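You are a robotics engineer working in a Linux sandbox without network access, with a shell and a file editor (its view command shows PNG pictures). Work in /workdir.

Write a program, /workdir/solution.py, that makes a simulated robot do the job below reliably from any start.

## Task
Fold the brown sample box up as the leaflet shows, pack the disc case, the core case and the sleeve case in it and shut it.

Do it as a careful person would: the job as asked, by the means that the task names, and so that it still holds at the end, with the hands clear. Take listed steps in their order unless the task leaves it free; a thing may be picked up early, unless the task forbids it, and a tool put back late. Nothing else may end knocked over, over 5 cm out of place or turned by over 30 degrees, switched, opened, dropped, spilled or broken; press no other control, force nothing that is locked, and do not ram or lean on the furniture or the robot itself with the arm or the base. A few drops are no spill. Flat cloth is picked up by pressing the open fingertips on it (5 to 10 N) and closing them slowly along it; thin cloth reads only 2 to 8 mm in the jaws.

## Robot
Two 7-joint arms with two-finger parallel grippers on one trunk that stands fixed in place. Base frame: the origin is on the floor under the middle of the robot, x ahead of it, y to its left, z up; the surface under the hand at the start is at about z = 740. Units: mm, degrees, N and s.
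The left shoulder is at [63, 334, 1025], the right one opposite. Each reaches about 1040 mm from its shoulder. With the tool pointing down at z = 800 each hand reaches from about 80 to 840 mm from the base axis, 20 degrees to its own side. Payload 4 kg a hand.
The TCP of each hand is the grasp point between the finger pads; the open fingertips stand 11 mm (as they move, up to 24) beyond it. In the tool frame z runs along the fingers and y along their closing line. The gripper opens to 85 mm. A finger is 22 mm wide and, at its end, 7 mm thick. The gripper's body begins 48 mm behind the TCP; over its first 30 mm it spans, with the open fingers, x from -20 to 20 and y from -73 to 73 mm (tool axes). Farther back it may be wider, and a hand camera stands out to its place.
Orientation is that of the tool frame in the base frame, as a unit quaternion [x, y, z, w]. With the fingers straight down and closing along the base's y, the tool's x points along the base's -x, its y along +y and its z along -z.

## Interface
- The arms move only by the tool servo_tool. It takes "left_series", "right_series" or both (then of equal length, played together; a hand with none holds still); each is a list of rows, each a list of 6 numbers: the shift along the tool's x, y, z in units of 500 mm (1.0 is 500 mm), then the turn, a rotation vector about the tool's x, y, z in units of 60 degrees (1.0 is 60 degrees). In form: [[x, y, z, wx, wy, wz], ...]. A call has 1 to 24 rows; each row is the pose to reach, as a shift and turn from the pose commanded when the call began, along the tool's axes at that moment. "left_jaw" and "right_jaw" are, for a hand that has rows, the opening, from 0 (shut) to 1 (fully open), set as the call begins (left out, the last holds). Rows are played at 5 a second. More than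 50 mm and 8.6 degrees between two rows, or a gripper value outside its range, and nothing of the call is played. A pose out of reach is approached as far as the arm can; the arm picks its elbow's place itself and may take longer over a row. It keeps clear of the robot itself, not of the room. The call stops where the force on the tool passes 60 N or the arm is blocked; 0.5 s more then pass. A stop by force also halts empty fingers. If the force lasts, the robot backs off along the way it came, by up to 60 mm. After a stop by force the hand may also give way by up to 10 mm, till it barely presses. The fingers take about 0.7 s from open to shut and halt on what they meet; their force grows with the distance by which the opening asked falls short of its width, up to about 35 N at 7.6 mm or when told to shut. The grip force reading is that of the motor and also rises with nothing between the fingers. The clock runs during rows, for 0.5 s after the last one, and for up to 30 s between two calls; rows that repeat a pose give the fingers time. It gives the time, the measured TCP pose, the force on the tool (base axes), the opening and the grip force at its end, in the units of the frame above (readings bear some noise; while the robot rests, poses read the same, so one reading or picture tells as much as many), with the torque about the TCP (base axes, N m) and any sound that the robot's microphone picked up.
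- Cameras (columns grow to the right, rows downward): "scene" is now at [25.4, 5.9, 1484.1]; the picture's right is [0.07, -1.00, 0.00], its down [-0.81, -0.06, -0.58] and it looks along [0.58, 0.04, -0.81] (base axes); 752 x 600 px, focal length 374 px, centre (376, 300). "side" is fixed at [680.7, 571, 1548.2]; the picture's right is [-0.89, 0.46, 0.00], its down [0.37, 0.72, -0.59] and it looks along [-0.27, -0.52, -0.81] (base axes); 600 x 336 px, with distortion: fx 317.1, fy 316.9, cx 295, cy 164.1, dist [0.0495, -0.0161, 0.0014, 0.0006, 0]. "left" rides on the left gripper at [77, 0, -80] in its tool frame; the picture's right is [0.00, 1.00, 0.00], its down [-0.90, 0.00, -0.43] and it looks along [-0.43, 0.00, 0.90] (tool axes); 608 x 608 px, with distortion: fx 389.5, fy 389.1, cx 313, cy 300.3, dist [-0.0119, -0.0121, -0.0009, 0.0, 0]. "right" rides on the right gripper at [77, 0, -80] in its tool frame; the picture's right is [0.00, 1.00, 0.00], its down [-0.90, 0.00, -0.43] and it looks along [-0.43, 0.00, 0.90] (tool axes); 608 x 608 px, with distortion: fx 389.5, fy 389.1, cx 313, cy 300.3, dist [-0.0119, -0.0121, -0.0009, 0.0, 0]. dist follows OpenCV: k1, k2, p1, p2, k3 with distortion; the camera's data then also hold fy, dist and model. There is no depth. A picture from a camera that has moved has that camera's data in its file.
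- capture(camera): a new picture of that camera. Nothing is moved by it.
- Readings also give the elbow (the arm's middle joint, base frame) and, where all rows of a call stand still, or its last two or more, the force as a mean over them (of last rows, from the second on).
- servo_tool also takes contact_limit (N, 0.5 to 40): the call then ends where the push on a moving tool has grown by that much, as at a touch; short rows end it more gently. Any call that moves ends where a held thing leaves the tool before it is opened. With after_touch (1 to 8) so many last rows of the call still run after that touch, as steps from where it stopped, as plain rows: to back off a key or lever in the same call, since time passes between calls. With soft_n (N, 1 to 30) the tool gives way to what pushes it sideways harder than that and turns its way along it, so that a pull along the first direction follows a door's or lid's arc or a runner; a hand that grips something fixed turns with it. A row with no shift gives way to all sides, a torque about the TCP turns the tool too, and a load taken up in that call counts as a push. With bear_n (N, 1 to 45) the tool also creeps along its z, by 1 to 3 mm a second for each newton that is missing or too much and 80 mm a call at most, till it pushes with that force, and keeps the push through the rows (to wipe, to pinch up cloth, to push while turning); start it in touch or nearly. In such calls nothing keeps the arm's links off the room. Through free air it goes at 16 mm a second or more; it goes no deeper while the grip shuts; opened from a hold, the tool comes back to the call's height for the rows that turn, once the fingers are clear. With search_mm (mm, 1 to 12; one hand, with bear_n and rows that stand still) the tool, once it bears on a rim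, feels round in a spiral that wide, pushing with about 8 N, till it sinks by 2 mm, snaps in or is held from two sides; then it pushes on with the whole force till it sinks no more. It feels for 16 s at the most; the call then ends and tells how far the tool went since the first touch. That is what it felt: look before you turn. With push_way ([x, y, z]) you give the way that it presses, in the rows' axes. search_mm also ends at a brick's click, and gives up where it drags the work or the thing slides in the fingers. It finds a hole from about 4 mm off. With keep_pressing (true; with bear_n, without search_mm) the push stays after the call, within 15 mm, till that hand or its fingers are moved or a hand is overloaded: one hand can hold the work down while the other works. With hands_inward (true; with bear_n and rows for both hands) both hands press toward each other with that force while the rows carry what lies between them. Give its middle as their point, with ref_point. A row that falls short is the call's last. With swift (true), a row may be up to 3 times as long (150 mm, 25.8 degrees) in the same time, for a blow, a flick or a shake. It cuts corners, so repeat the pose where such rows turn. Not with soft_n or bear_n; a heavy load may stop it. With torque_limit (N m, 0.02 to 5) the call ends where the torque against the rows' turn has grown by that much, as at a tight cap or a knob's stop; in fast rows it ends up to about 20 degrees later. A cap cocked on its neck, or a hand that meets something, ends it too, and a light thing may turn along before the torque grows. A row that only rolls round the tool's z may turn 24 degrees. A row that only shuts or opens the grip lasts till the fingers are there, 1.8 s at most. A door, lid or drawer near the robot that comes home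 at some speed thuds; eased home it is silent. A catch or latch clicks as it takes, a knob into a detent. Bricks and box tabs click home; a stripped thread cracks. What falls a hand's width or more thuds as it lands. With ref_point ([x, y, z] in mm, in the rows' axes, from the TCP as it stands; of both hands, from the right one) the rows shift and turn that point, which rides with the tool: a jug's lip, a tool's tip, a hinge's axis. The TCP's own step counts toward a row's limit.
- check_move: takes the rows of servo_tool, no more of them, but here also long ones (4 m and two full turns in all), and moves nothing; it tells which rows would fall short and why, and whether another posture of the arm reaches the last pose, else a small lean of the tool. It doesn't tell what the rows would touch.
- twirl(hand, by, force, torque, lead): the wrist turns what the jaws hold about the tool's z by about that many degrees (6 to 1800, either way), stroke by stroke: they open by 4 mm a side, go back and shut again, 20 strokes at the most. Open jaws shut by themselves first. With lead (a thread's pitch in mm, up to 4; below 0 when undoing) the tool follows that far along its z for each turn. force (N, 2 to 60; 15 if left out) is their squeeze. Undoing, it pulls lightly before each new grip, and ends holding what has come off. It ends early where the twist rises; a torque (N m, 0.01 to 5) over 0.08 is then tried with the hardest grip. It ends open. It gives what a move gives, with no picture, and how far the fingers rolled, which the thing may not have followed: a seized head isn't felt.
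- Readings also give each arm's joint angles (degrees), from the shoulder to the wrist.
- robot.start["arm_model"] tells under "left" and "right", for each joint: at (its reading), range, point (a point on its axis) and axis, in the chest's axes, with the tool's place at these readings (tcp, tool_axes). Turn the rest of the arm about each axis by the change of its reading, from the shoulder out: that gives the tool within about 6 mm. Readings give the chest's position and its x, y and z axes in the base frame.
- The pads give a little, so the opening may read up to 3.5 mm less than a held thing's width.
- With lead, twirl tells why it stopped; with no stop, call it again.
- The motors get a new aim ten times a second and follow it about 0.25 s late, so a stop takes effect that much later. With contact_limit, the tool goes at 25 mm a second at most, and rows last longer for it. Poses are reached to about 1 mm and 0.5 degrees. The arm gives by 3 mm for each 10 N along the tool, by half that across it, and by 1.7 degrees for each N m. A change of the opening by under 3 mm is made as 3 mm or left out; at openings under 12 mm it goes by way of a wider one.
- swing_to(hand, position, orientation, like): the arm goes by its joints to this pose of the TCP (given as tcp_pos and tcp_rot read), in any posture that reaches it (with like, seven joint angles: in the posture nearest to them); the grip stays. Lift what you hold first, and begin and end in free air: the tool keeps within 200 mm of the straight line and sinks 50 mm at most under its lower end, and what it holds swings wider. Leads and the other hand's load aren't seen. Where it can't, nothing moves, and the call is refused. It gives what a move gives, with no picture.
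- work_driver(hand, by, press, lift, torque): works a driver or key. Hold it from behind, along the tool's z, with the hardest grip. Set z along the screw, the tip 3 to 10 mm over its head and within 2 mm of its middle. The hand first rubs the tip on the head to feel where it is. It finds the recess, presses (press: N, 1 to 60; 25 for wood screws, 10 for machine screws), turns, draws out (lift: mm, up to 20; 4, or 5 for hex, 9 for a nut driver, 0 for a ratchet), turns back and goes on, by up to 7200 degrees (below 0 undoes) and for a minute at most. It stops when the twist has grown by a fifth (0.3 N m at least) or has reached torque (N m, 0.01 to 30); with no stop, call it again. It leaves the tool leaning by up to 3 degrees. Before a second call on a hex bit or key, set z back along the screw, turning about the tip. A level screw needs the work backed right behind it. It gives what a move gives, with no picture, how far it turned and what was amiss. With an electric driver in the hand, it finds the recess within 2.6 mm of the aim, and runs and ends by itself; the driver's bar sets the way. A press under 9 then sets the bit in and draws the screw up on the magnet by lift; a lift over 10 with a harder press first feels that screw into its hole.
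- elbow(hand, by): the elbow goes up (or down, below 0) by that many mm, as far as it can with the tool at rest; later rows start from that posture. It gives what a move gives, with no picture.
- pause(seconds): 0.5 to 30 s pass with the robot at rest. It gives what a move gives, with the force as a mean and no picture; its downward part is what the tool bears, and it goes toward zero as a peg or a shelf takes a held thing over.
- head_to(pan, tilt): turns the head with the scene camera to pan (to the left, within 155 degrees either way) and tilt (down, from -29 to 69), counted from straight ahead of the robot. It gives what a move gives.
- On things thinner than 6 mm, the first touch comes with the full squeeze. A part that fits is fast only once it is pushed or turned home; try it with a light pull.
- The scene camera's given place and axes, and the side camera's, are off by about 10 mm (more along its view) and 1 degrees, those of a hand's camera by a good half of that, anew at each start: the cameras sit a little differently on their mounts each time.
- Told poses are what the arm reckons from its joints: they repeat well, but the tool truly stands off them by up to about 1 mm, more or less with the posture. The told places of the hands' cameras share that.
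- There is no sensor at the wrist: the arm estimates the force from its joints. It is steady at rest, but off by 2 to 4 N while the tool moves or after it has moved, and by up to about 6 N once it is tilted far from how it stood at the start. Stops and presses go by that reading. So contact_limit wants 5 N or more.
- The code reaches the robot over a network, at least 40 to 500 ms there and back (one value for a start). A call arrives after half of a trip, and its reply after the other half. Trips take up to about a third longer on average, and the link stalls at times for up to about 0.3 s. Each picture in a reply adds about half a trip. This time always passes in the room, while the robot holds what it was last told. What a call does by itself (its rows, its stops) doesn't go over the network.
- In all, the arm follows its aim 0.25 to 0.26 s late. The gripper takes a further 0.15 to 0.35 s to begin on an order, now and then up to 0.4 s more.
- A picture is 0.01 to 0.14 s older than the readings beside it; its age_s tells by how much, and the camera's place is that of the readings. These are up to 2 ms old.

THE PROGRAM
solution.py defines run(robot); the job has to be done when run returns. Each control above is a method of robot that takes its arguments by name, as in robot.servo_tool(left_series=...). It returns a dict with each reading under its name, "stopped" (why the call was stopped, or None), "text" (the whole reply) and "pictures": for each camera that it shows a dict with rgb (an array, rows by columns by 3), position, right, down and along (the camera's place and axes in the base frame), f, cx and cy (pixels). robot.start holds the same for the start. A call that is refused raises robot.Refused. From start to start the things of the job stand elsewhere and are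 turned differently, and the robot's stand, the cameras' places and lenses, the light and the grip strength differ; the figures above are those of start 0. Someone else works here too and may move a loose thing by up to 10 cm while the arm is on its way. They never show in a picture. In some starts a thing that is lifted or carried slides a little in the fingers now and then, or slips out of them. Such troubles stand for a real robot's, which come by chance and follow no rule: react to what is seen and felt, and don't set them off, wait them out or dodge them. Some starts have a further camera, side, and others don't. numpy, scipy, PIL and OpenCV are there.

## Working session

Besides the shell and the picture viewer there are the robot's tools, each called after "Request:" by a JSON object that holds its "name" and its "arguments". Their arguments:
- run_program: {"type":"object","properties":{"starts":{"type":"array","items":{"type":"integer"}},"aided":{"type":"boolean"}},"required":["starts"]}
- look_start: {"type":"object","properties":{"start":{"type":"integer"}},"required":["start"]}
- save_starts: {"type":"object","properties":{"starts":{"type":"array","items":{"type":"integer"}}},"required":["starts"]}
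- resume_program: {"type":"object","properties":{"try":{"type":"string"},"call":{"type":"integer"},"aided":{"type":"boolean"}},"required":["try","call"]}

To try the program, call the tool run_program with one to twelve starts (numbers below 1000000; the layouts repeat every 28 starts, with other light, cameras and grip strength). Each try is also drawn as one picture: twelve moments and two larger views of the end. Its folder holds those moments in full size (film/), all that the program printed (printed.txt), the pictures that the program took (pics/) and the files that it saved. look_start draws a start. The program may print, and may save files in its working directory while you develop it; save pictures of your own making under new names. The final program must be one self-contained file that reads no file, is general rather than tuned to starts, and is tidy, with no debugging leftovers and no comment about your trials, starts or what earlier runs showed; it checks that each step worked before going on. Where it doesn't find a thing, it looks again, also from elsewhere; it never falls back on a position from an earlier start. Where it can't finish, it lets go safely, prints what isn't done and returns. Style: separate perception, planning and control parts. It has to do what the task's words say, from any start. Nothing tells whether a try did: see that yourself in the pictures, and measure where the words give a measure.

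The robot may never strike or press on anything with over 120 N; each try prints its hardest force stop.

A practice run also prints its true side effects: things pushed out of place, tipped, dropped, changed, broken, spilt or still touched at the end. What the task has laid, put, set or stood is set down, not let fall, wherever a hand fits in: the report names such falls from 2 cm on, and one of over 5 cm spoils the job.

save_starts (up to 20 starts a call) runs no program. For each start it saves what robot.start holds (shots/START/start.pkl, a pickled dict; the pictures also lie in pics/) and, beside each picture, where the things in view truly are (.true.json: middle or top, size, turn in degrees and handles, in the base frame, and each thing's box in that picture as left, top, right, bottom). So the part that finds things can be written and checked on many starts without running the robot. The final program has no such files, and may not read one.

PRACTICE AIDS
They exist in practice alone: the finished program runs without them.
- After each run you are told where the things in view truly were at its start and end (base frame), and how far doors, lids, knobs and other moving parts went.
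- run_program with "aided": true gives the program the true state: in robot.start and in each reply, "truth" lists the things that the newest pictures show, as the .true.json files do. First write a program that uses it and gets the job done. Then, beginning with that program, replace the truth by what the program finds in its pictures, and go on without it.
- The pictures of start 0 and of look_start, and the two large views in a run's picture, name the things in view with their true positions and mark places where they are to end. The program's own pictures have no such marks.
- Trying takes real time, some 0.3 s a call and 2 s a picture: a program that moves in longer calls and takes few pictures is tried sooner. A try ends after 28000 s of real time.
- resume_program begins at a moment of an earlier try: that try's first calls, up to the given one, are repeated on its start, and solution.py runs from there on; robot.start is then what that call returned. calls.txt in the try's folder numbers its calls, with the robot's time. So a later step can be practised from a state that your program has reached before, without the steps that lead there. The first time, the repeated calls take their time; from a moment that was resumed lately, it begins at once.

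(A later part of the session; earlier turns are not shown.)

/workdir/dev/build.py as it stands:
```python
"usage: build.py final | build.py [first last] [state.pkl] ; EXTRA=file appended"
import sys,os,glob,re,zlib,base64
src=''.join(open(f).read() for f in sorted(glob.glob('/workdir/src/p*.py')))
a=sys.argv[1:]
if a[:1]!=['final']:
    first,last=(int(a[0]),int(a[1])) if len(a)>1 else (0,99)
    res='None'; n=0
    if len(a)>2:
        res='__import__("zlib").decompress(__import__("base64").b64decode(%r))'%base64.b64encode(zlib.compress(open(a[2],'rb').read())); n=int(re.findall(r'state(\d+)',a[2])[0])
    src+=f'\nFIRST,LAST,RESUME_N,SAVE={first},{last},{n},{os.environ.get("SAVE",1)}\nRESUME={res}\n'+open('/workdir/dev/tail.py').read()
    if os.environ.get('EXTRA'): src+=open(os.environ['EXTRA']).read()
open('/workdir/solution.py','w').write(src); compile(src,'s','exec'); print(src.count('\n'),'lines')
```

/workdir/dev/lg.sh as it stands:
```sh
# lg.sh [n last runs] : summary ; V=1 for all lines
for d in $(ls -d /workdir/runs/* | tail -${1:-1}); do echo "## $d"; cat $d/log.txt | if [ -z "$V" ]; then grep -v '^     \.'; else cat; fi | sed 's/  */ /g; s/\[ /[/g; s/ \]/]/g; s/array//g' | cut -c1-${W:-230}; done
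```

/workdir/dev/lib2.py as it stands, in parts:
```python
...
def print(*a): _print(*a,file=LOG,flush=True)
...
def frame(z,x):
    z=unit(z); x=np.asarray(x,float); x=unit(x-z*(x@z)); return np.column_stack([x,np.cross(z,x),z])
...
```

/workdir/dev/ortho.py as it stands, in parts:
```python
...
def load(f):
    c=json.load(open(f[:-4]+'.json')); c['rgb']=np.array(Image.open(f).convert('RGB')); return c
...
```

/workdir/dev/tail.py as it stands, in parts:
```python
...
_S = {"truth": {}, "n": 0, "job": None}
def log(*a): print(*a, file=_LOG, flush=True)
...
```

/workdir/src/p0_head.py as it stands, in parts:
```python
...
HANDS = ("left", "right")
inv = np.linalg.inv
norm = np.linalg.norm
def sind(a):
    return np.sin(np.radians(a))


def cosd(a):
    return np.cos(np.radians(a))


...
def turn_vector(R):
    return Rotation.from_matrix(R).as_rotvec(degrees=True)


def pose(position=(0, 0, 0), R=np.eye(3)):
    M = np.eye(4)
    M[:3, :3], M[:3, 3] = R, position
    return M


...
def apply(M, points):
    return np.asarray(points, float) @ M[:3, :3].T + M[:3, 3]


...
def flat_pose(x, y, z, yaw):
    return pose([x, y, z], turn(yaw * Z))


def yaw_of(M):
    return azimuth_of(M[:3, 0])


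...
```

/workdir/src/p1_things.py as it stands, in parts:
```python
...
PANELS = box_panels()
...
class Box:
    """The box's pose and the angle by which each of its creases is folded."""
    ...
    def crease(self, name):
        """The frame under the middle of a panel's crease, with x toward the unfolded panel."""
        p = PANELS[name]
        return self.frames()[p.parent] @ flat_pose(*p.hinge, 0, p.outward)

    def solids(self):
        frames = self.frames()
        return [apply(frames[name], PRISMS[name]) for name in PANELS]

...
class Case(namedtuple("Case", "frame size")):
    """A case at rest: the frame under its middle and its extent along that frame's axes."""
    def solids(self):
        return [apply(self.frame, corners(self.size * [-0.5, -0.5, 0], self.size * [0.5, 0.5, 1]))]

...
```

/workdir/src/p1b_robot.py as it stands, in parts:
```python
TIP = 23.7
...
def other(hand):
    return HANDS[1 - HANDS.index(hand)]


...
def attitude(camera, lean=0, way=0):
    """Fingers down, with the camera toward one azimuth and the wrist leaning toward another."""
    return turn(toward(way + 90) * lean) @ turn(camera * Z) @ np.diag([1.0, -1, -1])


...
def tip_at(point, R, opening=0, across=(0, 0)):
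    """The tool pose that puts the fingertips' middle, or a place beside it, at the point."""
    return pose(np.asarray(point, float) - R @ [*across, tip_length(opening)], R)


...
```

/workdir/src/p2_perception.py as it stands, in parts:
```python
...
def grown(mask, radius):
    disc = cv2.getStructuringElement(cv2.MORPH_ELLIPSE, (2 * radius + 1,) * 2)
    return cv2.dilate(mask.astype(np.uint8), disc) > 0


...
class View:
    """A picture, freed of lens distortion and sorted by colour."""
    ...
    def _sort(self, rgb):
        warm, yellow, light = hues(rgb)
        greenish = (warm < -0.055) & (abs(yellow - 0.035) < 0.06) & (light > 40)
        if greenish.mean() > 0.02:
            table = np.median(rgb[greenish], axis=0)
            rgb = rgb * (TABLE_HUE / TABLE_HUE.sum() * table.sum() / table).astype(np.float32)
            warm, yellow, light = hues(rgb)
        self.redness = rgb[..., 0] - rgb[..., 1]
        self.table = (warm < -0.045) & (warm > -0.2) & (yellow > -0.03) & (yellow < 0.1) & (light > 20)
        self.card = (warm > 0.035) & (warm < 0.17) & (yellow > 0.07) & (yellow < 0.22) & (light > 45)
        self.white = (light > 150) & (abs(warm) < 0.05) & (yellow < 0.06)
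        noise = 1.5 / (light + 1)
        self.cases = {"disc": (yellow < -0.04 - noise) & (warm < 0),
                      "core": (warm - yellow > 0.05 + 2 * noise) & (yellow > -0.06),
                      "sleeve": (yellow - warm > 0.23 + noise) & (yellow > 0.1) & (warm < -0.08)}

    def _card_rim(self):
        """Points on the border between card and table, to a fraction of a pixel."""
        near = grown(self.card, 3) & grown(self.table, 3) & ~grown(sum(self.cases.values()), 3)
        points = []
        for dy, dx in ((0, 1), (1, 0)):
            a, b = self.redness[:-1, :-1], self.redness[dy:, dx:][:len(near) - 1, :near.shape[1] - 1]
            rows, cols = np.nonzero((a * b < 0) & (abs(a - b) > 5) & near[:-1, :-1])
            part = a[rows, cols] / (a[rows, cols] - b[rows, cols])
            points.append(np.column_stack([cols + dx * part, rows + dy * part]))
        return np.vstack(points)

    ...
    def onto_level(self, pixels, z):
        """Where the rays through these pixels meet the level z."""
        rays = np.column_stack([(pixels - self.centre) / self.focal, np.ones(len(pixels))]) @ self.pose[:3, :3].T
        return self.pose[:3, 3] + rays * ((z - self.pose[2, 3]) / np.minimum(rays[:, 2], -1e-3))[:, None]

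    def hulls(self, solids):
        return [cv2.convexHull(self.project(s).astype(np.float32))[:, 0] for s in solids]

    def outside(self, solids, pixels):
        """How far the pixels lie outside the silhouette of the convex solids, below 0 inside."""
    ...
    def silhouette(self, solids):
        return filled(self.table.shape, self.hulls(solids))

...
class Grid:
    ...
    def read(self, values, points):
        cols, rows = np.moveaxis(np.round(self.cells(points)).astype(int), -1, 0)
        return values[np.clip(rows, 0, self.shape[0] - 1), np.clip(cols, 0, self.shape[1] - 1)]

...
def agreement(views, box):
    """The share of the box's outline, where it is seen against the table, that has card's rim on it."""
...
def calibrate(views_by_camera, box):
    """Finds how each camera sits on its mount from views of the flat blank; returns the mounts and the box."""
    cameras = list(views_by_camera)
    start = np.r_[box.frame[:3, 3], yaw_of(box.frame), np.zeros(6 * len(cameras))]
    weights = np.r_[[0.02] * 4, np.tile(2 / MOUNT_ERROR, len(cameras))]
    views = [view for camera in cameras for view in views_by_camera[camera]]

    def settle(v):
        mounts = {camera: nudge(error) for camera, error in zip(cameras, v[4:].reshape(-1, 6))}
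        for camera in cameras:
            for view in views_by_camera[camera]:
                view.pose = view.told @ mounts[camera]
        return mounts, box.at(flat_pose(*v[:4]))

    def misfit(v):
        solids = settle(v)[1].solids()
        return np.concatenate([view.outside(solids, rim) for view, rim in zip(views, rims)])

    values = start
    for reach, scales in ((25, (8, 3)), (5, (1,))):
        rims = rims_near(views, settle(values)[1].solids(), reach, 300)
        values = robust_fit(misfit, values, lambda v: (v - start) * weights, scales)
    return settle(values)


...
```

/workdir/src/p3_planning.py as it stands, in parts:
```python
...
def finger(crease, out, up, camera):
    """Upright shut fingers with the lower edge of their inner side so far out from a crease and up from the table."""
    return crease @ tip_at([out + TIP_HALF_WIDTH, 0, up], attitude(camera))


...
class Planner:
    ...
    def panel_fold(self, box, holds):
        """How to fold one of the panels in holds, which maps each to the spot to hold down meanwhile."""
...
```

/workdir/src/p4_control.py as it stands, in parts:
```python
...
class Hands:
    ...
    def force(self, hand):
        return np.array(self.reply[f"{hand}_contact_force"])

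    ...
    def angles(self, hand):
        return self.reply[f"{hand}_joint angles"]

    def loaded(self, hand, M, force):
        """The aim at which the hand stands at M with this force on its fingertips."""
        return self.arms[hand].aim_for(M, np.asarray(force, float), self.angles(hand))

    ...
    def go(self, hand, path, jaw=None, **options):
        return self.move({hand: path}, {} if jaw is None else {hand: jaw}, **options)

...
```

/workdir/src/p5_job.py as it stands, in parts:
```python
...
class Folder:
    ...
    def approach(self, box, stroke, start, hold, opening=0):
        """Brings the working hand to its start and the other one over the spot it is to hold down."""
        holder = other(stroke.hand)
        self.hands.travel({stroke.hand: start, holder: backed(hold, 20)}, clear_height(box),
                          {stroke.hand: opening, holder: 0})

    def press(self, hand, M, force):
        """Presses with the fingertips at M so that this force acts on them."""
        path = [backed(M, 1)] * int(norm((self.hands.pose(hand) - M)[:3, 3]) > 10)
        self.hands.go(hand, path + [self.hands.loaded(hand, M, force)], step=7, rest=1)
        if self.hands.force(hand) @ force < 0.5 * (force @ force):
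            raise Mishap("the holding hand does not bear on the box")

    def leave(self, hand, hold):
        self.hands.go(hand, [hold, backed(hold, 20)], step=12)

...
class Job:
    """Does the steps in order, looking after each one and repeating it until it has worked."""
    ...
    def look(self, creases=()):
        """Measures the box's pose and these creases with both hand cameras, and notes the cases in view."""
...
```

```bash
cd /workdir; for r in 017 018 019 027 028; do echo $r; f=$(ls runs/${r}*/log.txt 2>/dev/null || ls runs/${r}*/printed.txt); grep -E '^ ?(hold| in| up|in|up)' $f | head -8 | sed 's/  */ /g'; done
```

```text
017
hold l 11.2 tip [-49.6 -19.2 5.2] err [-5.2 0.8 18.1] F [ 0.3 -4.8 30.9] [ 23 58 -9 70 1 69 -23]
 in r 22.3 tip [153.1 -0.1 -0.1] err [13. -0.2 0.9] R1.3 F [17.3 0.9 6.6] [ 61 43 3 103 -5 35 -60]
 up r 25.7 tip [139.5 0.3 30.6] err [11. 0.2 3.5] R1.1 F [16.7 3.4 11.8] 
hold l 47.0 tip [-49.7 150.7 5.2] err [-5.3 0.6 18.1] F [-0. -5.4 26.1] [ 38 69 -9 43 -2 82 -35]
 in r 52.2 tip [140.1 173.8 0.3] err [14.6 1.6 1.3] R2.0 F [25.3 -3.3 10.7] [ 44 34 1 130 -5 18 -44]
 up r 54.3 tip [132.1 175.9 19.5] err [13.7 3.6 0.5] R1.9 F [23.5 2.1 9. ] 
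018
hold l 11.2 tip [-49.6 -19.2 5.2] err [-5.2 0.8 18.1] F [ 0.3 -4.8 30.9] [ 23 58 -9 70 1 69 -23]
 in r 22.3 tip [153.1 -0.3 -0.1] err [12.9 -0.4 0.9] R1.3 F [17.9 -0.4 5.9] [ 60 43 3 103 -5 35 -60]
 up r 25.7 tip [139.3 0.3 30.6] err [10.8 0.1 3.5] R1.1 F [17.2 2.5 12.2] 
hold r 59.0 tip [49.9 19.4 5.7] err [ 5.1 2.3 18.4] F [ 9.2 12.8 41.6] [ 42 41 -16 115 66 21 88]
 in l 66.5 tip [-153.2 0. 4.1] err [-12.5 -0.2 5.1] R2.4 F [-19.8 1.5 -3.2] [ 26 56 -6 69 8 52 -28]
 up l 69.8 tip [-131. -0.4 28.9] err [-2.6 -0.4 1.8] F [-5.9 0.3 1.3] 
hold r 100.2 tip [-1.8 38.9 6.7] err [-1.6 3.6 10.8] F [ 1.3 10.5 24.4] [ 32 43 5 113 -70 24 -62]
hold l 133.7 tip [ 0. -39.8 6.5] err [ 0.1 -4.5 10.7] F [ 5.6 -11.6 23.5] [ 8 44 -9 111 -40 28 -61]
019
hold l 11.2 tip [-49.6 -19.2 5.2] err [-5.2 0.8 18.1] F [ 0.3 -4.8 30.9] [ 23 58 -9 70 1 69 -23]
 in r 22.3 tip [153.1 -0.3 -0.1] err [12.9 -0.4 0.9] R1.3 F [17.9 -0.4 5.9] [ 60 43 3 103 -5 35 -60]
 up r 25.7 tip [139.7 0.3 30.2] err [11.2 0.2 3.1] R1.1 F [16.8 3.4 11.6] 
027
hold l 291.0 tip [-41.1 170.2 5.3] err [-6.3 -2. 18.1] F [ 0.8 -9.1 24. ] [ 39 66 -3 50 -12 74 -50]
 in r 297.3 tip [138.5 171.8 0. ] err [11.7 1.7 1. ] R1.5 F [19.9 -2.3 6.6] [ 48 34 7 128 -15 19 -34]
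 up r 299.5 tip [130.3 172.9 21. ] err [11.3 2.7 1.2] R1.5 F [17.6 1.6 8.3] 
hold r 340.3 tip [ 39.4 169.5 5.3] err [ 4.4 2.4 18.1] F [14.8 9.3 48.9] [ 50 36 20 135 51 -10 117]
 in l 349.1 tip [-139.6 169.6 5.7] err [-12.6 -0.8 6.7] R2.0 F [-16.9 3.8 -1.6] [ 42 67 -1 43 1 68 -37]
 up l 351.2 tip [-118.9 169.4 21.5] err [-0.4 -0.7 1.7] F [-1. -1. -2.] 
hold l 394.6 tip [ -3.7 129.4 6.4] err [-3.6 -4.8 19.9] F [ 7.6 -16. 32.6] [ 33 47 -2 99 -46 29 -78]
 in r 401.1 tip [ 0.6 259.9 0.3] err [ 0.5 21.1 1.3] R2.3 F [ 1.6 36.3 9.8] [ 42 41 32 118 -36 32 -81]
028
hold r 445.0 tip [ 31.2 170.7 6.6] err [ 6.8 3.9 14.9] F [16.3 10.6 43.3] [ 60 40 35 141 39 -26 127]
 in l 454.7 tip [-140.3 169.5 0.3] err [-13.3 -0.8 8.3] R2.0 F [-17.9 2. 2.5] [ 42 68 0 42 1 68 -37]
 up l 456.8 tip [-124.9 168.6 15.4] err [-6.1 -1.5 2.6] F [-6.7 -1.4 1.3] 
hold l 498.8 tip [ -1.6 -19.9 6. ] err [-1.4 -3.7 11.1] F [ 6.5 -9.9 23.2] [ 22 42 2 109 -43 31 -66]
 in r 505.5 tip [ 1.8 228.3 0.2] err [1.8 6.7 1.2] F [ 1.3 11.8 4.1] [ 45 42 32 116 -38 34 -83]
 up r 507.6 tip [ 1.4 220.7 45.1] err [1.4 6.3 0.4] R1.1 F [ 0.8 10.1 2.4] 
 up r 512.0 tip [ 0.9 187.5 94.1] err [0.9 1. 1.4] F [-1. 4. 0.] 
 up r 516.2 tip [ 1.9 146.8 124.7] err [ 1.9 -0.3 0.4] F [0.4 2.1 0.3] 
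```

```bash
cd /workdir; cat > dev/x1.py <<'EOF'

def trial(job, hand, crease, width, camera, push, lean, up=8, speed=4, down=7):
    hands = job.hands; out = crease[:3, 0]
    def F(o, u): 
        return crease @ tip_at([o, 0, u + (22 * sind(lean) if lean > 0 else 0)], attitude(camera, lean, 0), 0, (11 if camera else -11, 0))
    def felt():
        x, _, z = apply(inv(crease) @ hands.pose(hand), TIP * Z); return np.array([x - 11, z])
    def tilt(): return turn_vector((inv(crease) @ hands.pose(hand))[:3, :3] @ attitude(camera).T)
    hands.go(hand, [F(width + 5, 12), F(width + 5, 3), hands.loaded(hand, F(width + 5, 0), down * Z)], step=8, rest=1)
    z0 = felt()[1]
    hands.go(hand, hands.loaded(hand, F(width, 0), push * out + 4 * Z), step=5, rest=1)
    a = felt(), crease[:3, :3].T @ hands.force(hand), tilt()
    hands.go(hand, hands.loaded(hand, F(width - 0.8, up), push * out + 3 * Z), step=speed, rest=1)
    b = felt(), crease[:3, :3].T @ hands.force(hand)
    log('cam', camera, 'push', push, 'lean', lean, 'v', speed, 'z0 %.1f' % z0, 'in', *a, 'up', *b, 'OK' if b[0][0] > width - 4 else 'SLIP')
    hands.go(hand, F(width + 5, 12), step=10)
def exp(job):
    box = job.box; box.frame[2, 3] = 740
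    for name, spot in (('right side', (-45, 0)),):
        stroke, hold = job.planner.panel_fold(box, {name: spot})
        hand = stroke.hand; crease = box.crease(name); w = PANELS[name].width
        for camera in (0, 180):
            job.folder.approach(box, stroke, finger(crease, w + 6, 20, camera), hold)
            job.folder.press(other(hand), hold, 42 * Z - 11 * crease[:3, 0])
            log(hand, job.hands.angles(hand))
            for push, lean, v in ((20, 0, 4), (20, -3, 4), (20, 2, 4), (20, 0, 1), (20, 0, 8), (14, -3, 4), (26, 0, 4), (20, -7, 4)):
                trial(job, hand, crease, w, camera, push, lean, speed=v)
            job.folder.leave(other(hand), hold)
    job.look(['right side'])
Job.steps = lambda self: [('x', lambda: exp(self))]
EOF
SAVE=0 EXTRA=dev/x1.py python3 dev/build.py 0 1 runs/035_start21/state27.pkl
```

```text
1751 lines
```

Request:
{"name": "resume_program", "arguments": {"try": "035_start21", "call": 27, "aided": true}}

```text
start 21: the program ran to its end; ended at 202 s after 76 calls; force stops 0; side effects: none; picture: runs/036_start21/film.png
truly, at the start (base frame, mm): brown sample box middle [445.0, 47.0, 741.0], turned 173.0 degrees; disc case middle [332.0, 331.0, 750.0], turned -46.0 degrees; brown sample box inside top [445.0, 45.0, 743.0], turned 173.0 degrees; core case middle [461.0, 282.0, 750.0], turned -136.0 degrees; sleeve case middle [422.0, -301.0, 750.0], turned -139.0 degrees; brown sample box left lid wing middle [535.0, -128.0, 741.0], turned to 0.0 degrees (shut 90.0, open 0.0); brown sample box left back ear middle [556.0, -50.0, 741.0], turned to 0.0 degrees (shut 90.0, open 0.0); brown sample box lid middle [425.0, -111.0, 741.0], turned to -0.0 degrees (shut 90.0, open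 0.0); brown sample box lid flap middle [415.0, -183.0, 741.0], turned to 0.0 degrees (shut 90.0, open 0.0); brown sample box back wall middle [435.0, -35.0, 741.0], turned to -0.0 degrees (shut 90.0, open 0.0); brown sample box inner wall middle [462.0, 175.0, 741.0], turned to 0.0 degrees (shut 90.0, open 0.0); brown sample box left side middle [566.0, 31.0, 741.0], turned to 0.0 degrees (shut 90.0, open 0.0); brown sample box wall top middle [459.0, 152.0, 741.0], turned to -0.0 degrees (shut 90.0, open 0.0); brown sample box front wall middle [456.0, 128.0, 741.0], turned to -0.0 degrees (shut 90.0, open 0.0); brown sample box left front ear middle [577.0, 114.0, 741.0], turned to -0.0 degrees (shut 90.0, open 0.0); brown sample box right lid wing middle [313.0, -99.0, 741.0], turned to 0.0 degrees (shut 90.0, open 0.0)
truly, at the end (base frame, mm): brown sample box middle [445.0, 46.0, 741.0], turned 173.0 degrees; disc case middle [332.0, 331.0, 750.0], turned -46.0 degrees; brown sample box inside top [445.0, 44.0, 743.0], turned 173.0 degrees; core case middle [479.0, 301.0, 750.0], turned -136.0 degrees; sleeve case middle [422.0, -301.0, 750.0], turned -139.0 degrees
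truly, parts that move: brown sample box left lid wing turns from 90 (shut) to 0 (open) degrees: 0 at the start, 0 to 0 on the way, 0 at the end; brown sample box left back ear turns from 90 (shut) to 0 (open) degrees: 0 at the start, 0 to 0.2 on the way, 0.2 at the end; brown sample box lid turns from 90 (shut) to 0 (open) degrees: -0 at the start, -0.1 to -0 on the way, -0.1 at the end; brown sample box lid flap turns from 90 (shut) to 0 (open) degrees: 0 at the start, 0 to 0 on the way, -0 at the end; brown sample box back wall turns from 90 (shut) to 0 (open) degrees: -0 at the start, -0 to 0.1 on the way, 0.1 at the end; brown sample box inner wall turns from 90 (shut) to 0 (open) degrees: 0 at the start, 0 to 0 on the way, -0 at the end; brown sample box left side turns from 90 (shut) to 0 (open) degrees: 0 at the start, 0 to 0.2 on the way, 0.2 at the end; brown sample box wall top turns from 90 (shut) to 0 (open) degrees: -0 at the start, -0 to -0 on the way, -0 at the end
The box is folded, packed and shut.
```

```bash
cd /workdir; bash dev/lg.sh
```

```text
## /workdir/runs/036_start21
 plan right ('right side', 0) cost 0.15 hold cam -135 lean 28 way -135 cost 0.00+0.03
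right [35.6, 47.2, -39.1, 102.7, 40.7, 44.9, 77.2]
cam 0 push 20 lean 0 v 4 z0 -0.2 in [39.1 -0.2] [16.7 0.1 8.6] [0.2 0.1 -0.] up [38.7 4.4] [16.7 -2.1 -1.1] OK
cam 0 push 20 lean -3 v 4 z0 0.2 in [39.7 0.3] [17.3 1.8 7.] [0.2 -3. -0.2] up [39.1 4.7] [17.1 -0.2 -2.3] OK
cam 0 push 20 lean 2 v 4 z0 0.0 in [39.2 0.2] [17.3 0.4 9.] [-0. 1.8 -0.1] up [38.6 5.] [16.6 -1.3 -0.4] OK
cam 0 push 20 lean 0 v 1 z0 0.0 in [39.3 -0.2] [15.9 3.4 7.8] [0.1 0. -0.2] up [38.8 4.6] [17.5 -0.4 -1.1] OK
cam 0 push 20 lean 0 v 8 z0 -0.2 in [39.3 -0.2] [15.7 1.3 7.] [0.3 0.1 -0.] up [38.8 4.3] [16.8 -2.2 -1.5] OK
cam 0 push 14 lean -3 v 4 z0 0.4 in [39.6 0.4] [10.8 -0.3 6.7] [-0. -3. -0.1] up [39. 4.9] [11.1 -1.1 -1.7] OK
cam 0 push 26 lean 0 v 4 z0 -0.4 in [39.5 -0.2] [22.2 1. 8.2] [0.2 -0.1 -0.2] up [38.7 4.8] [21.5 -2.5 -0.8] OK
cam 0 push 20 lean -7 v 4 z0 1.2 in [39.4 1.1] [16.3 2.1 6.3] [0.4 -7. -0.] up [39.1 5.8] [16.5 -0.4 -1.3] OK
right [64.3, 39.9, 6.3, 104.2, -7.2, 36.3, -60.9]
cam 180 push 20 lean 0 v 4 z0 0.0 in [39.6 -0.1] [16.3 1.3 3.1] [-0. 0.1 -0.] up [38.9 5.8] [17.2 -1.3 -1.1] OK
cam 180 push 20 lean -3 v 4 z0 0.5 in [39.8 0.4] [18.5 1.9 2.3] [-0.1 -2.8 -0.] up [39. 6.1] [17.6 0. -1.6] OK
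cam 180 push 20 lean 2 v 4 z0 0.1 in [39.7 0.3] [19. 0.8 4.5] [-0.2 2.1 0.1] up [38.8 6.1] [17.9 0.3 -0.8] OK
cam 180 push 20 lean 0 v 1 z0 -0.2 in [39.5 0.] [19. 0.9 4.1] [-0. 0.1 -0.2] up [39. 6.1] [18.6 0.6 -0.4] OK
cam 180 push 20 lean 0 v 8 z0 -0.1 in [39.5 -0.2] [17.7 2.1 3.5] [-0. 0.1 -0.] up [39.1 5.9] [17.4 0.9 -2.1] OK
cam 180 push 14 lean -3 v 4 z0 0.2 in [39.8 0.4] [12.1 -0.2 4.3] [0.1 -2.9 -0.1] up [39.1 6.5] [11.4 0.2 -1.9] OK
cam 180 push 26 lean 0 v 4 z0 -0.1 in [39.5 -0.1] [24.9 -0.2 3.7] [-0.1 0.3 -0.] up [38.9 6.9] [24. -1.2 0.2] OK
cam 180 push 20 lean -7 v 4 z0 1.0 in [39.6 1.2] [19.4 1. 3.8] [-0. -6.7 -0.] up [39.2 7.2] [17.2 -0.8 -0.7] OK
LOOK n=102 t=197 box [443.1 45.6 740.] 172.9 err [-1.9 -0.4] -0.1 ag0.78 RS=-4 d[331 331] c[477 301] s[420 -301]
END n=103 t=202 real 86
```

```bash
cd /workdir; cat > dev/x1.py <<'EOF'

def trial(job, hand, crease, width, camera, push):
    hands = job.hands; out = crease[:3, 0]
    def F(o, u): return finger(crease, o, u, camera)
    def felt():
        x, y, z = apply(inv(crease) @ hands.pose(hand), TIP * Z); return np.array([x - 11, y, z])
    def tilt(): return turn_vector((inv(crease) @ hands.pose(hand))[:3, :3] @ attitude(camera).T)
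    hands.go(hand, [F(width + 5, 12), F(width + 5, 3), hands.loaded(hand, F(width + 5, 0), 7 * Z)], step=8, rest=1)
    hands.go(hand, hands.loaded(hand, F(width, 0), push * out + 4 * Z), step=5, rest=1)
    for a in (5, 10, 15, 20, 25, 30, 35, 45, 55):
        hands.go(hand, hands.loaded(hand, F(width * cosd(a), width * sind(a) + 1), push * (cosd(a) * out + sind(a) * Z)), step=4)
        f = felt(); r = job.robot.capture(camera='scene')
        log(a, f, 'r %.1f ang %.1f' % (norm(f[::2]), np.degrees(np.arctan2(f[2], f[0]))), crease[:3, :3].T @ hands.force(hand), tilt(), _S['truth']['right side']['now'], _S['truth']['box']['centre'])
    hands.go(hand, F(width + 5, 50), step=10)
def exp(job):
    box = job.box; box.frame[2, 3] = 740
    for name, spot in (('right side', (-45, 0)),):
        stroke, hold = job.planner.panel_fold(box, {name: spot})
        hand = stroke.hand; crease = box.crease(name); w = PANELS[name].width
        for camera in (0,):
            job.folder.approach(box, stroke, finger(crease, w + 6, 20, camera), hold)
            job.folder.press(other(hand), hold, 42 * Z - 11 * crease[:3, 0])
            trial(job, hand, crease, w, camera, 20)
            job.folder.leave(other(hand), hold)
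Job.steps = lambda self: [('x', lambda: exp(self))]
EOF
SAVE=0 EXTRA=dev/x1.py python3 dev/build.py 0 1 runs/035_start21/state27.pkl
```

```text
1746 lines
```

Request:
{"name": "resume_program", "arguments": {"try": "035_start21", "call": 27, "aided": true}}

```text
start 21: the program ran to its end; ended at 97 s after 27 calls; force stops 0; side effects: none; picture: runs/037_start21/film.png
truly, at the start (base frame, mm): brown sample box middle [445.0, 47.0, 741.0], turned 173.0 degrees; disc case middle [332.0, 331.0, 750.0], turned -46.0 degrees; brown sample box inside top [445.0, 45.0, 743.0], turned 173.0 degrees; core case middle [461.0, 282.0, 750.0], turned -136.0 degrees; sleeve case middle [422.0, -301.0, 750.0], turned -139.0 degrees; brown sample box left lid wing middle [535.0, -128.0, 741.0], turned to 0.0 degrees (shut 90.0, open 0.0); brown sample box left back ear middle [556.0, -50.0, 741.0], turned to 0.0 degrees (shut 90.0, open 0.0); brown sample box lid middle [425.0, -111.0, 741.0], turned to -0.0 degrees (shut 90.0, open 0.0); brown sample box lid flap middle [415.0, -183.0, 741.0], turned to 0.0 degrees (shut 90.0, open 0.0); brown sample box back wall middle [435.0, -35.0, 741.0], turned to -0.0 degrees (shut 90.0, open 0.0); brown sample box inner wall middle [462.0, 175.0, 741.0], turned to 0.0 degrees (shut 90.0, open 0.0); brown sample box left side middle [566.0, 31.0, 741.0], turned to 0.0 degrees (shut 90.0, open 0.0); brown sample box wall top middle [459.0, 152.0, 741.0], turned to -0.0 degrees (shut 90.0, open 0.0); brown sample box front wall middle [456.0, 128.0, 741.0], turned to -0.0 degrees (shut 90.0, open 0.0); brown sample box left front ear middle [577.0, 114.0, 741.0], turned to -0.0 degrees (shut 90.0,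 open 0.0); brown sample box right lid wing middle [313.0, -99.0, 741.0], turned to 0.0 degrees (shut 90.0, open 0.0)
truly, at the end (base frame, mm): brown sample box middle [445.0, 46.0, 741.0], turned 173.0 degrees; disc case middle [332.0, 331.0, 750.0], turned -46.0 degrees; brown sample box inside top [445.0, 45.0, 743.0], turned 173.0 degrees; core case middle [479.0, 301.0, 750.0], turned -136.0 degrees; sleeve case middle [422.0, -301.0, 750.0], turned -139.0 degrees
truly, parts that move: brown sample box left lid wing turns from 90 (shut) to 0 (open) degrees: 0 at the start, 0 to 0 on the way, 0 at the end; brown sample box left back ear turns from 90 (shut) to 0 (open) degrees: 0 at the start, 0 to 0.1 on the way, 0.1 at the end; brown sample box lid turns from 90 (shut) to 0 (open) degrees: -0 at the start, -0 to -0 on the way, -0 at the end; brown sample box lid flap turns from 90 (shut) to 0 (open) degrees: 0 at the start, 0 to 0 on the way, -0 at the end; brown sample box back wall turns from 90 (shut) to 0 (open) degrees: -0 at the start, -0 to 0.1 on the way, 0 at the end; brown sample box inner wall turns from 90 (shut) to 0 (open) degrees: 0 at the start, 0 to 0 on the way, -0 at the end; brown sample box left side turns from 90 (shut) to 0 (open) degrees: 0 at the start, 0 to 0.1 on the way, 0.1 at the end; brown sample box wall top turns from 90 (shut) to 0 (open) degrees: -0 at the start, -0 to -0 on the way, -0 at the end
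The box is folded, packed and shut.
```

```bash
cd /workdir; bash dev/lg.sh
```

```text
## /workdir/runs/037_start21
 plan right ('right side', 0) cost 0.15 hold cam -135 lean 28 way -135 cost 0.00+0.03
5 [39.1 0.8 1.7] r 39.2 ang 2.5 [16. -0.6 -1.3] [0.5 0. -0.] 2.7 [445.0, 47.0, 741.0]
10 [38.7 0.8 4.5] r 39.0 ang 6.6 [16. -2.1 -0.5] [0.5 0. -0.] 6.7 [445.0, 47.0, 741.0]
15 [38.5 0.9 7.3] r 39.2 ang 10.7 [16. -3. -0.8] [0.5 -0.1 -0.] 10.4 [445.0, 46.0, 741.0]
20 [37.7 0.9 9.5] r 38.9 ang 14.1 [16. -3.6 -1.8] [0.4 -0.1 -0.] 13.8 [445.0, 46.0, 741.0]
25 [25. 3.6 13.6] r 28.4 ang 28.6 [0.1 0.5 -0.5] [0.4 1.2 -0.6] 0.0 [445.0, 46.0, 741.0]
30 [23.7 3.3 16.1] r 28.7 ang 34.2 [0.1 1. -0.5] [0.4 1.2 -0.7] 0.0 [445.0, 46.0, 741.0]
35 [21.6 4.2 18.1] r 28.2 ang 40.0 [0.9 1.2 0.1] [0.5 0.7 -0.7] 0.0 [445.0, 46.0, 741.0]
45 [19.5 4.2 22.5] r 29.8 ang 49.0 [0.8 -0.2 -0.7] [0.4 0.7 -0.6] 0.0 [445.0, 46.0, 741.0]
55 [15.7 5. 25.9] r 30.3 ang 58.7 [0.9 0.8 -0.3] [0.5 0.7 -0.6] 0.0 [445.0, 46.0, 741.0]
END n=54 t=96 real 25
```

```bash
cd /workdir; cat dev/t1.py | head -30; cat runs/035_start21/pics/007_left.json | head -c 700; echo; python3 - <<'EOF'
import json,glob
t=json.load(open(glob.glob('/workdir/shots/21/*scene*.true.json')[0] if glob.glob('/workdir/shots/21/*scene*.true.json') else glob.glob('/workdir/shots/21/**/*scene*.true.json',recursive=True)[0]))
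t=t if isinstance(t,list) else t.get('things',t)
for x in t[:6]: print({k:v for k,v in x.items()})
EOF
```

```text
import sys,pickle,json,glob,time
exec(''.join(open(f'src/{p}.py').read() for p in ('p0_head','p1_things','p2_perception')))
np.set_printoptions(precision=1,suppress=True,linewidth=170)
ims=[]
for s in range(28):
    d=pickle.load(open(f'shots/{s}/start.pkl','rb'))
    th={t['name']:t for f in glob.glob(f'shots/{s}/pics/*.true.json') for t in json.load(open(f))['things']}
    t0=time.time(); v=View(d['pictures']['scene'])
    b=search_box([v],Box(flat_pose(450,0,740,0))); t1=time.time()
    b=refine_box([v],b,[],(4,1.5)); T=th['brown sample box']
    tb=Box(flat_pose(*T['centre'][:2],740,T['yaw']))
    v.pose=tb.frame@inv(b.frame)@v.pose; b2=tb
    out=[]; cs=[]
    for n in CASES:
        c,e=find_case(v,n,740); t=th[n+' case']
        if c is None: out.append('none'); continue
        cs.append(c); out.append('%s %.0f e%.1f %s'%((c.middle()-t['centre'])[:2].round(),wrap(2*(yaw_of(c.frame)-t['yaw']))/2,e,'' if c.lies_flat() else 'UP'))
    tab=Table(v,740,[b2]+cs)
    print(s,(b.frame[:2,3]-T['centre'][:2]).round(),'%.1f ag %.2f'%(wrap(yaw_of(b.frame)-T['yaw']),agreement([v],b2)),out,'%.1f %.1f'%(t1-t0,time.time()-t1))
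    im=np.dstack([(tab._room==0)*255,(tab._edge>0)*120,filled(TABLE_GRID.shape,[cv2.convexHull(TABLE_GRID.cells(x).astype(np.float32))[:,0] for t in [b2]+cs for x in t.solids()])*255]).astype(np.uint8)
    ims.append(cv2.resize(im.transpose(1,0,2)[::-1,::-1].copy(),None,fx=.5,fy=.5,interpolation=cv2.INTER_AREA))
cv2.imwrite('pics/m.png',np.vstack([np.hstack(ims[i:i+7]) for i in range(0,28,7)])[...,::-1])
{"position": [445.3, 93.0, 1089.1], "right": [-0.9858, -0.1486, 0.0783], "down": [-0.1516, 0.9879, -0.0344], "along": [-0.0722, -0.0458, -0.9964], "f": 389.5, "cx": 313.0, "cy": 300.3, "fy": 389.1, "dist": [-0.0119, -0.0121, -0.0009, 0.0, 0], "model": "radial", "age_s": 0.123}
{'name': 'brown sample box', 'centre': [445.0, 47.0, 741.0], 'size': [203.0, 123.0, 3.0], 'yaw': 173.0, 'tilt': 0, 'foot_top_z': [740.0, 743.0], 'box': [339, 262, 393, 326]}
{'name': 'disc case', 'centre': [332.0, 331.0, 750.0], 'size': [44.0, 74.0, 20.0], 'yaw': -46.0, 'tilt': 0, 'foot_top_z': [740.0, 760.0], 'box': [249, 308, 278, 338]}
{'name': 'brown sample box inside', 'top': [445.0, 45.0, 743.0], 'size': [176.0, 86.0], 'yaw': 173.0}
{'name': 'core case', 'centre': [461.0, 282.0, 750.0], 'size': [44.0, 74.0, 20.0], 'yaw': -136.0, 'tilt': 0, 'foot_top_z': [740.0, 760.0], 'box': [274, 272, 304, 297]}
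{'name': 'sleeve case', 'centre': [422.0, -301.0, 750.0], 'size': [44.0, 74.0, 20.0], 'yaw': -139.0, 'tilt': 0, 'foot_top_z': [740.0, 760.0], 'box': [472, 288, 502, 315]}
{'name': 'brown sample box left lid wing', 'centre': [535.0, -128.0, 741.0], 'handles': [[544.0, -139.0, 741.0]], 'moves': 'turns', 'axis': [-0.13, -0.99, 0.0], 'pivot': [521.0, -124.0, 741.0], 'now': 0.0, 'shut_open': [90.0, 0.0], 'box': [407, 264, 440, 275]}
```

```bash
cd /workdir; cat > dev/ld.py <<'EOF'
import sys,pickle,json,glob,time,os
exec(''.join(open(f).read() for f in sorted(glob.glob('/workdir/src/p*.py'))))
np.set_printoptions(precision=1,suppress=True,linewidth=170)
def pic(f):
    d=json.load(open(f[:-4]+'.json')); d['rgb']=cv2.imread(f)[...,::-1]; return d
def pics(run,cam): return [pic(f) for f in sorted(glob.glob(glob.glob(f'/workdir/runs/{run}*')[0]+f'/pics/*_{cam}.png'))]
def state(run,n):
    d=pickle.load(open(glob.glob(f'/workdir/runs/{run}*')[0]+f'/state{n}.pkl','rb')); d['box']=Box(**d['box']); d['cases']={k:Case(*v) for k,v in d['cases'].items()}; return d
def overlay(p,v,solids,s=1):
    lens=np.array([[v.focal[0],0,v.centre[0]],[0,v.focal[1],v.centre[1]],[0,0,1]])
    im=cv2.undistort(np.ascontiguousarray(p['rgb']),lens,np.array(p.get('dist',np.zeros(5)),float)); im=cv2.resize(im,None,fx=s,fy=s,interpolation=cv2.INTER_CUBIC)
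    for h in v.hulls(solids): cv2.polylines(im,[np.round(((h+.5)*s-.5)*8).astype(np.int32)],True,(255,0,255),1,cv2.LINE_AA,3)
    return im
EOF
cat > dev/t3.py <<'EOF'
exec(open('/workdir/dev/ld.py').read())
import matplotlib; matplotlib.use('Agg'); import matplotlib.pyplot as plt
V={h:[View(p) for p in pics('035',h)[1:4]] for h in HANDS}
m,b=calibrate(V,Box(flat_pose(445,47,740,173))); print(b.frame[:3,3],yaw_of(b.frame),[np.r_[x[:3,3],turn_vector(x[:3,:3])] for x in m.values()])
fig,ax=plt.subplots(1,2,figsize=(12,11))
for h in HANDS:
  for v in V[h]:
    P=apply(inv(b.frame),v.onto_level(v.rim,b.frame[2,3]+1.5)); 
    for a in ax: a.plot(abs(P[:,0]),P[:,1],'.',ms=1)
for a in ax:
  for p in PANELS.values(): o=np.array(p.outline+p.outline[:1]); a.plot(*o.T,'k-',lw=.5)
  a.set_aspect('equal'); a.grid(lw=.3)
ax[0].set_xlim(30,150); ax[0].set_ylim(-160,60); ax[1].set_xlim(30,150); ax[1].set_ylim(40,260)
plt.tight_layout(); plt.savefig('/workdir/pics/m.png',dpi=90)
EOF
python3 dev/t3.py
```

```text
Traceback (most recent call last):
  File "/workdir/dev/t3.py", line 2, in <module>
    import matplotlib; matplotlib.use('Agg'); import matplotlib.pyplot as plt
    ^^^^^^^^^^^^^^^^^
ModuleNotFoundError: No module named 'matplotlib'
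```

```bash
cd /workdir; cat > dev/t3.py <<'EOF'
exec(open('/workdir/dev/ld.py').read())
V={h:[View(p) for p in pics('035',h)[1:4]] for h in HANDS}
m,b=calibrate(V,Box(flat_pose(445,47,740,173))); print(b.frame[:3,3],yaw_of(b.frame),[np.r_[x[:3,3],turn_vector(x[:3,:3])] for x in m.values()])
S=5; im=np.full((420*S//2+40,2*130*S,3),255,np.uint8)
def px(P):
    P=np.atleast_2d(P); up=P[:,1]>50
    return np.c_[(abs(P[:,0])-25)*S+up*130*S,(np.where(up,260,55)-P[:,1])*S]
for x in range(30,151,10):
  for k in (0,1): cv2.line(im,(int((x-25+130*k)*S),0),(int((x-25+130*k)*S),2000),(225,225,225)); cv2.putText(im,str(x),(int((x-25+130*k)*S)-8,12),0,.35,(0,0,0))
for y in range(-160,261,10):
  p=px([[25,y]])[0].astype(int); cv2.line(im,tuple(p),(p[0]+130*S,p[1]),(225,225,225)); cv2.putText(im,str(y),tuple(p),0,.35,(0,0,0))
cols=[(255,0,0),(0,160,0),(0,0,255),(200,0,200),(0,170,170),(170,120,0)]
for c,v in zip(cols,V['left']+V['right']):
    P=apply(inv(b.frame),v.onto_level(v.rim,b.frame[2,3]+1.5))
    for p in px(P).astype(int): cv2.circle(im,tuple(p),0,c)
for p in PANELS.values():
  o=np.array(p.outline+p.outline[:1])
  for a,c in zip(o,o[1:]):
    for q in px(np.linspace(a,c,100)).astype(int): cv2.circle(im,tuple(q),0,(0,0,0))
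cv2.imwrite('/workdir/pics/m.png',im)
EOF
python3 dev/t3.py
```

```text
[444.1  46.8 738.4] 172.7134883170533 [array([-2.2,  0.8, -5.2,  0.2, -0.5,  0.6]), array([-1.6, -1.7, 12.7,  0.3, -0.7,  0. ])]
```

View /workdir/pics/m.png

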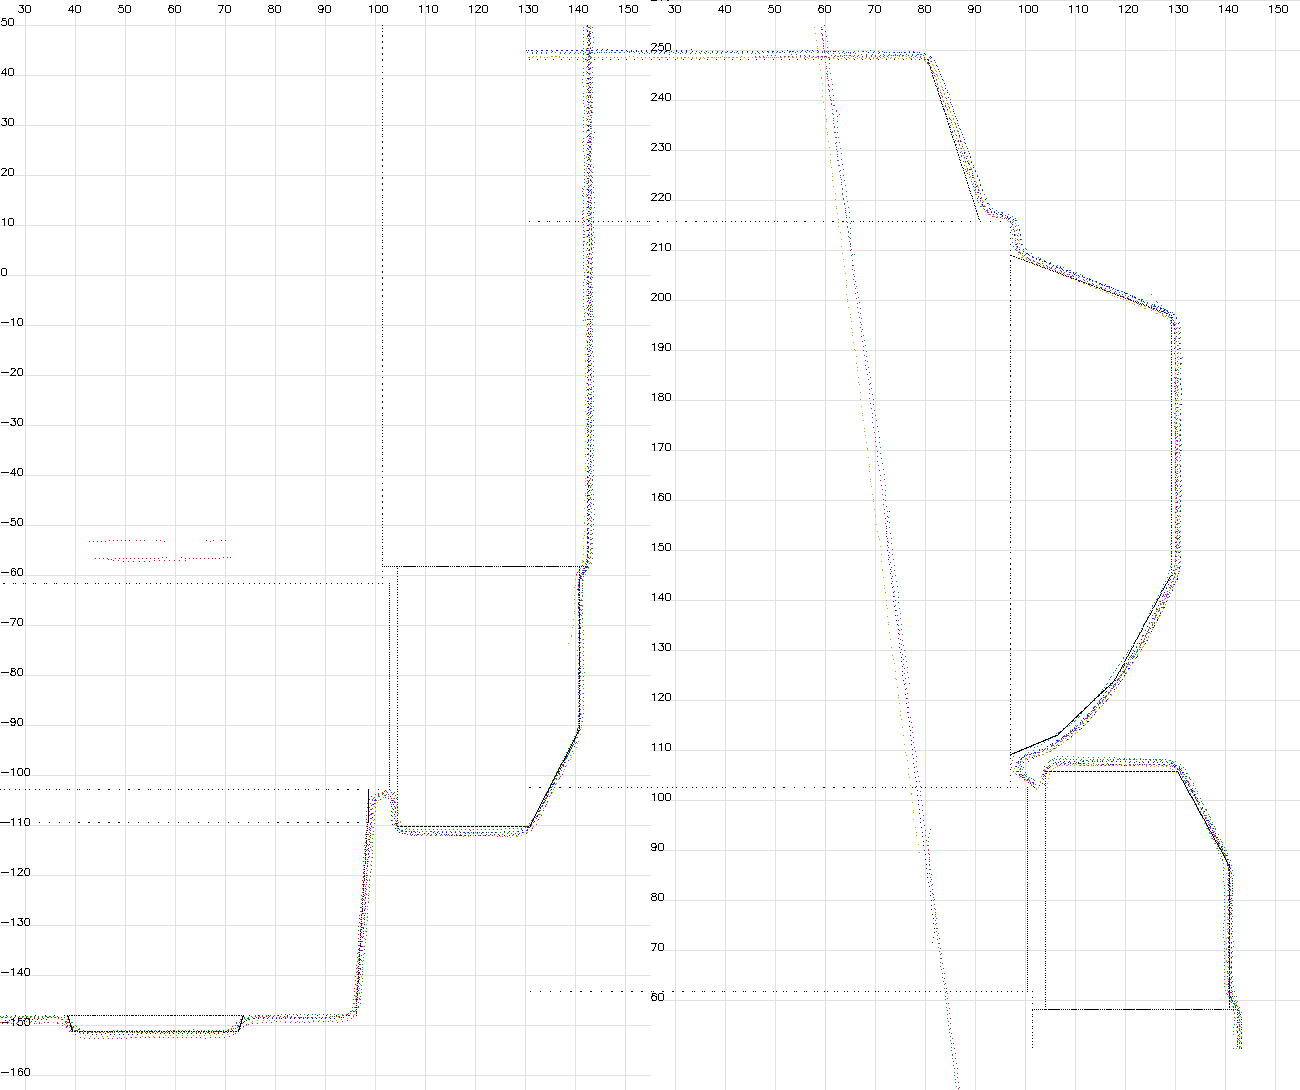

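```bash
cd /workdir; grep -ho '"foot_top_z": \[[^]]*\]' shots/*/pics/*.true.json | sort | uniq -c | sort -rn | head -5; python3 - <<'EOF'
import json,glob,collections
print(collections.Counter(tuple(t['foot_top_z']) for f in glob.glob('/workdir/shots/*/pics/*.true.json') for t in json.load(open(f))['things'] if 'foot_top_z' in t))
EOF
cat > dev/t4.py <<'EOF'
exec(open('/workdir/dev/ld.py').read())
d=state('035',13); ims=[]
for h in HANDS:
    p=pics('035',h)[3]; v=View(p,d['mounts'][h]); im=overlay(p,v,[],1)
    shape=v.silhouette(d['box'].solids()); outline=shape&grown(~shape,1)&grown(v.table,4)
    rim=np.zeros(shape.shape,bool); rim[tuple(np.round(v.rim).astype(int).T[::-1])]=True
    im[outline&grown(rim,2)]=(0,255,0); im[outline&~grown(rim,2)]=(255,0,255); ims.append(im)
cv2.imwrite('/workdir/pics/m.png',np.hstack(ims)[...,::-1])
EOF
python3 dev/t4.py
```

```text
    336 "foot_top_z": [740.0, 760.0]
    112 "foot_top_z": [740.0, 743.0]
     12 "foot_top_z": [740.0, 1005.0]
Counter({(740.0, 760.0): 336, (740.0, 743.0): 112, (740.0, 1005.0): 12})
```

View /workdir/pics/m.png

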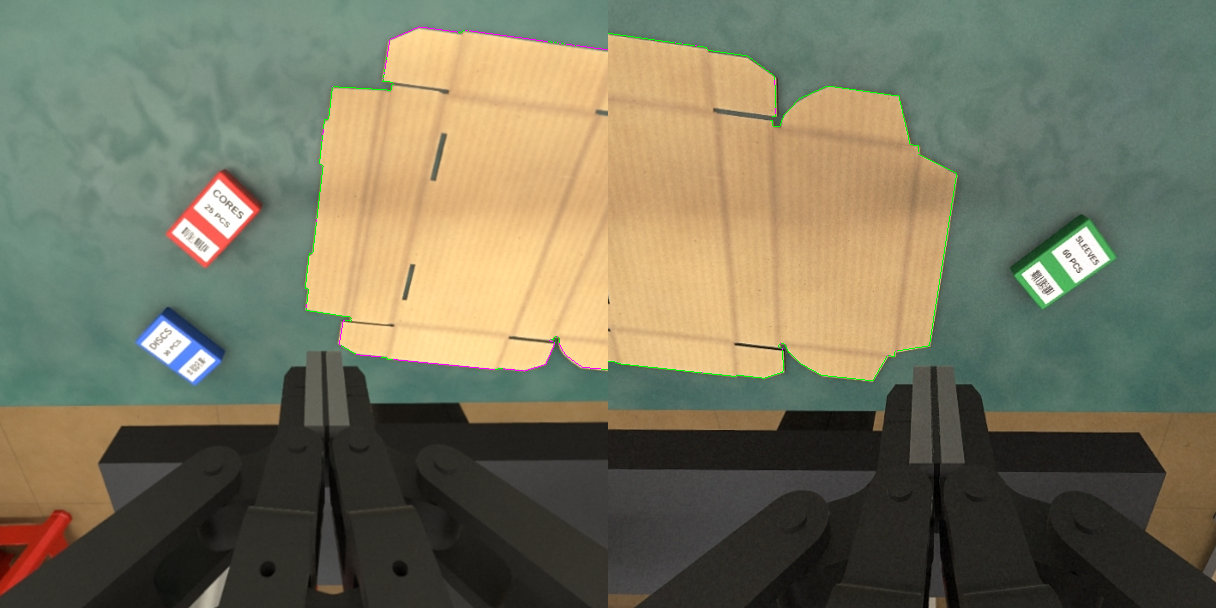

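```bash
cd /workdir; cat > dev/t4.py <<'EOF'
exec(open('/workdir/dev/ld.py').read())
d=state('035',13); ims=[]
for h in HANDS[:1]:
    p=pics('035',h)[3]; v=View(p,d['mounts'][h]); im=overlay(p,v,[],1)
    print(im[364:378,500]); print(v.redness[364:378,500]); print(v.card[364:378,500]*1,v.table[364:378,500]*1,[m[364:378,500]*1 for m in v.cases.values()])
    r=v.rim[(abs(v.rim[:,0]-500)<1)]; print(r, v.outside(d['box'].solids(),r))
EOF
python3 dev/t4.py
```

```text
[[248 208 145]
 [251 212 150]
 [252 217 157]
 [235 210 158]
 [170 164 126]
 [110 124  99]
 [ 91 118 101]
 [ 89 121 107]
 [ 89 123 108]
 [ 88 123 108]
 [ 87 122 108]
 [ 84 121 107]
 [ 81 118 105]
 [ 79 117 104]]
[ 19.7  17.5  12.6   3.8  -8.5 -22.1 -33.  -39.2 -41.9 -43.1 -43.8 -44.5 -45.2 -46.1]
[0 0 0 0 0 0 0 0 0 0 0 0 0 0] [0 0 0 0 0 1 1 1 1 1 1 1 1 1] [array([0, 0, 0, 0, 0, 0, 0, 0, 0, 0, 0, 0, 0, 0]), array([0, 0, 0, 0, 0, 0, 0, 0, 0, 0, 0, 0, 0, 0]), array([0, 0, 0, 0, 0, 0, 0, 0, 0, 0, 0, 0, 0, 0])]
[[500.  367.3]
 [500.  402.6]] [-0.9 32.9]
```

```bash
cd /workdir; python3 - <<'EOF'
import re
p='src/p2_perception.py'; s=open(p).read()
s=s.replace("self.redness = rgb[..., 0] - rgb[..., 1]\n","self.redness = rgb[..., 0] - rgb[..., 1:].mean(2)\n")
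s=s.replace("(warm > 0.035) & (warm < 0.17)","(warm > 0.01) & (warm < 0.17)")
s=s.replace("""        points = []
        for dy, dx in ((0, 1), (1, 0)):
            a, b = self.redness[:-1, :-1], self.redness[dy:, dx:][:len(near) - 1, :near.shape[1] - 1]
""","""        window = np.ones((7, 7), np.uint8)
        excess = self.redness - (cv2.dilate(self.redness, window) + cv2.erode(self.redness, window)) / 2
        points = []
        for dy, dx in ((0, 1), (1, 0)):
            a, b = excess[:-1, :-1], excess[dy:, dx:][:len(near) - 1, :near.shape[1] - 1]
""")
s=s.replace("""    start = np.r_[box.frame[:3, 3], yaw_of(box.frame), np.zeros(6 * len(cameras))]
    weights = np.r_[[0.02] * 4, np.tile""","""    start = np.r_[box.frame[:3, 3], yaw_of(box.frame), np.zeros(6 * len(cameras))]
    weights = np.r_[0.02, 0.02, 12, 0.02, np.tile""")
open(p,'w').write(s)
EOF
cat > dev/t4.py <<'EOF'
exec(open('/workdir/dev/ld.py').read())
V={h:[View(p) for p in pics('035',h)[1:4]] for h in HANDS}
m,b=calibrate(V,Box(flat_pose(445,47,740,173))); print(b.frame[:3,3],yaw_of(b.frame),[np.r_[x[:3,3],turn_vector(x[:3,:3])] for x in m.values()])
for h in HANDS:
  for v in V[h]:
    r=v.outside(b.solids(),v.rim); r=r[abs(r)<4]; print(h,len(r),'%.2f %.2f ag %.2f'%(r.mean(),r.std(),agreement([v],b)))
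ims=[]
for h in HANDS:
  for v,p in zip(V[h],pics('035',h)[1:4]):
    im=overlay(p,v,[],1)//2; r=v.outside(b.solids(),v.rim)
    for q,e in zip(v.rim,r):
        if abs(e)<4: cv2.circle(im,tuple(np.round(q).astype(int)),1,(int(np.clip(128+e*127,0,255)),int(np.clip(255-abs(e)*200,0,255)),int(np.clip(128-e*127,0,255))))
    ims.append(im[:420])
cv2.imwrite('/workdir/pics/m.png',cv2.resize(np.vstack([np.hstack(ims[:3]),np.hstack(ims[3:])]),None,fx=.7,fy=.7,interpolation=cv2.INTER_AREA)[...,::-1])
EOF
python3 dev/t4.py
```

```text
[444.3  46.8 739.9] 172.7627901310501 [array([-2. ,  1.4, -7.3,  0.2, -0.5,  0.5]), array([-2.5, -1.1, 10.8,  0.4, -0.6,  0.1])]
left 1440 0.17 0.76 ag 0.98
left 1166 0.13 0.51 ag 0.98
left 986 0.19 0.60 ag 1.00
right 1509 0.07 0.59 ag 0.99
right 1411 0.13 0.92 ag 0.99
right 1126 0.27 0.70 ag 1.00
```

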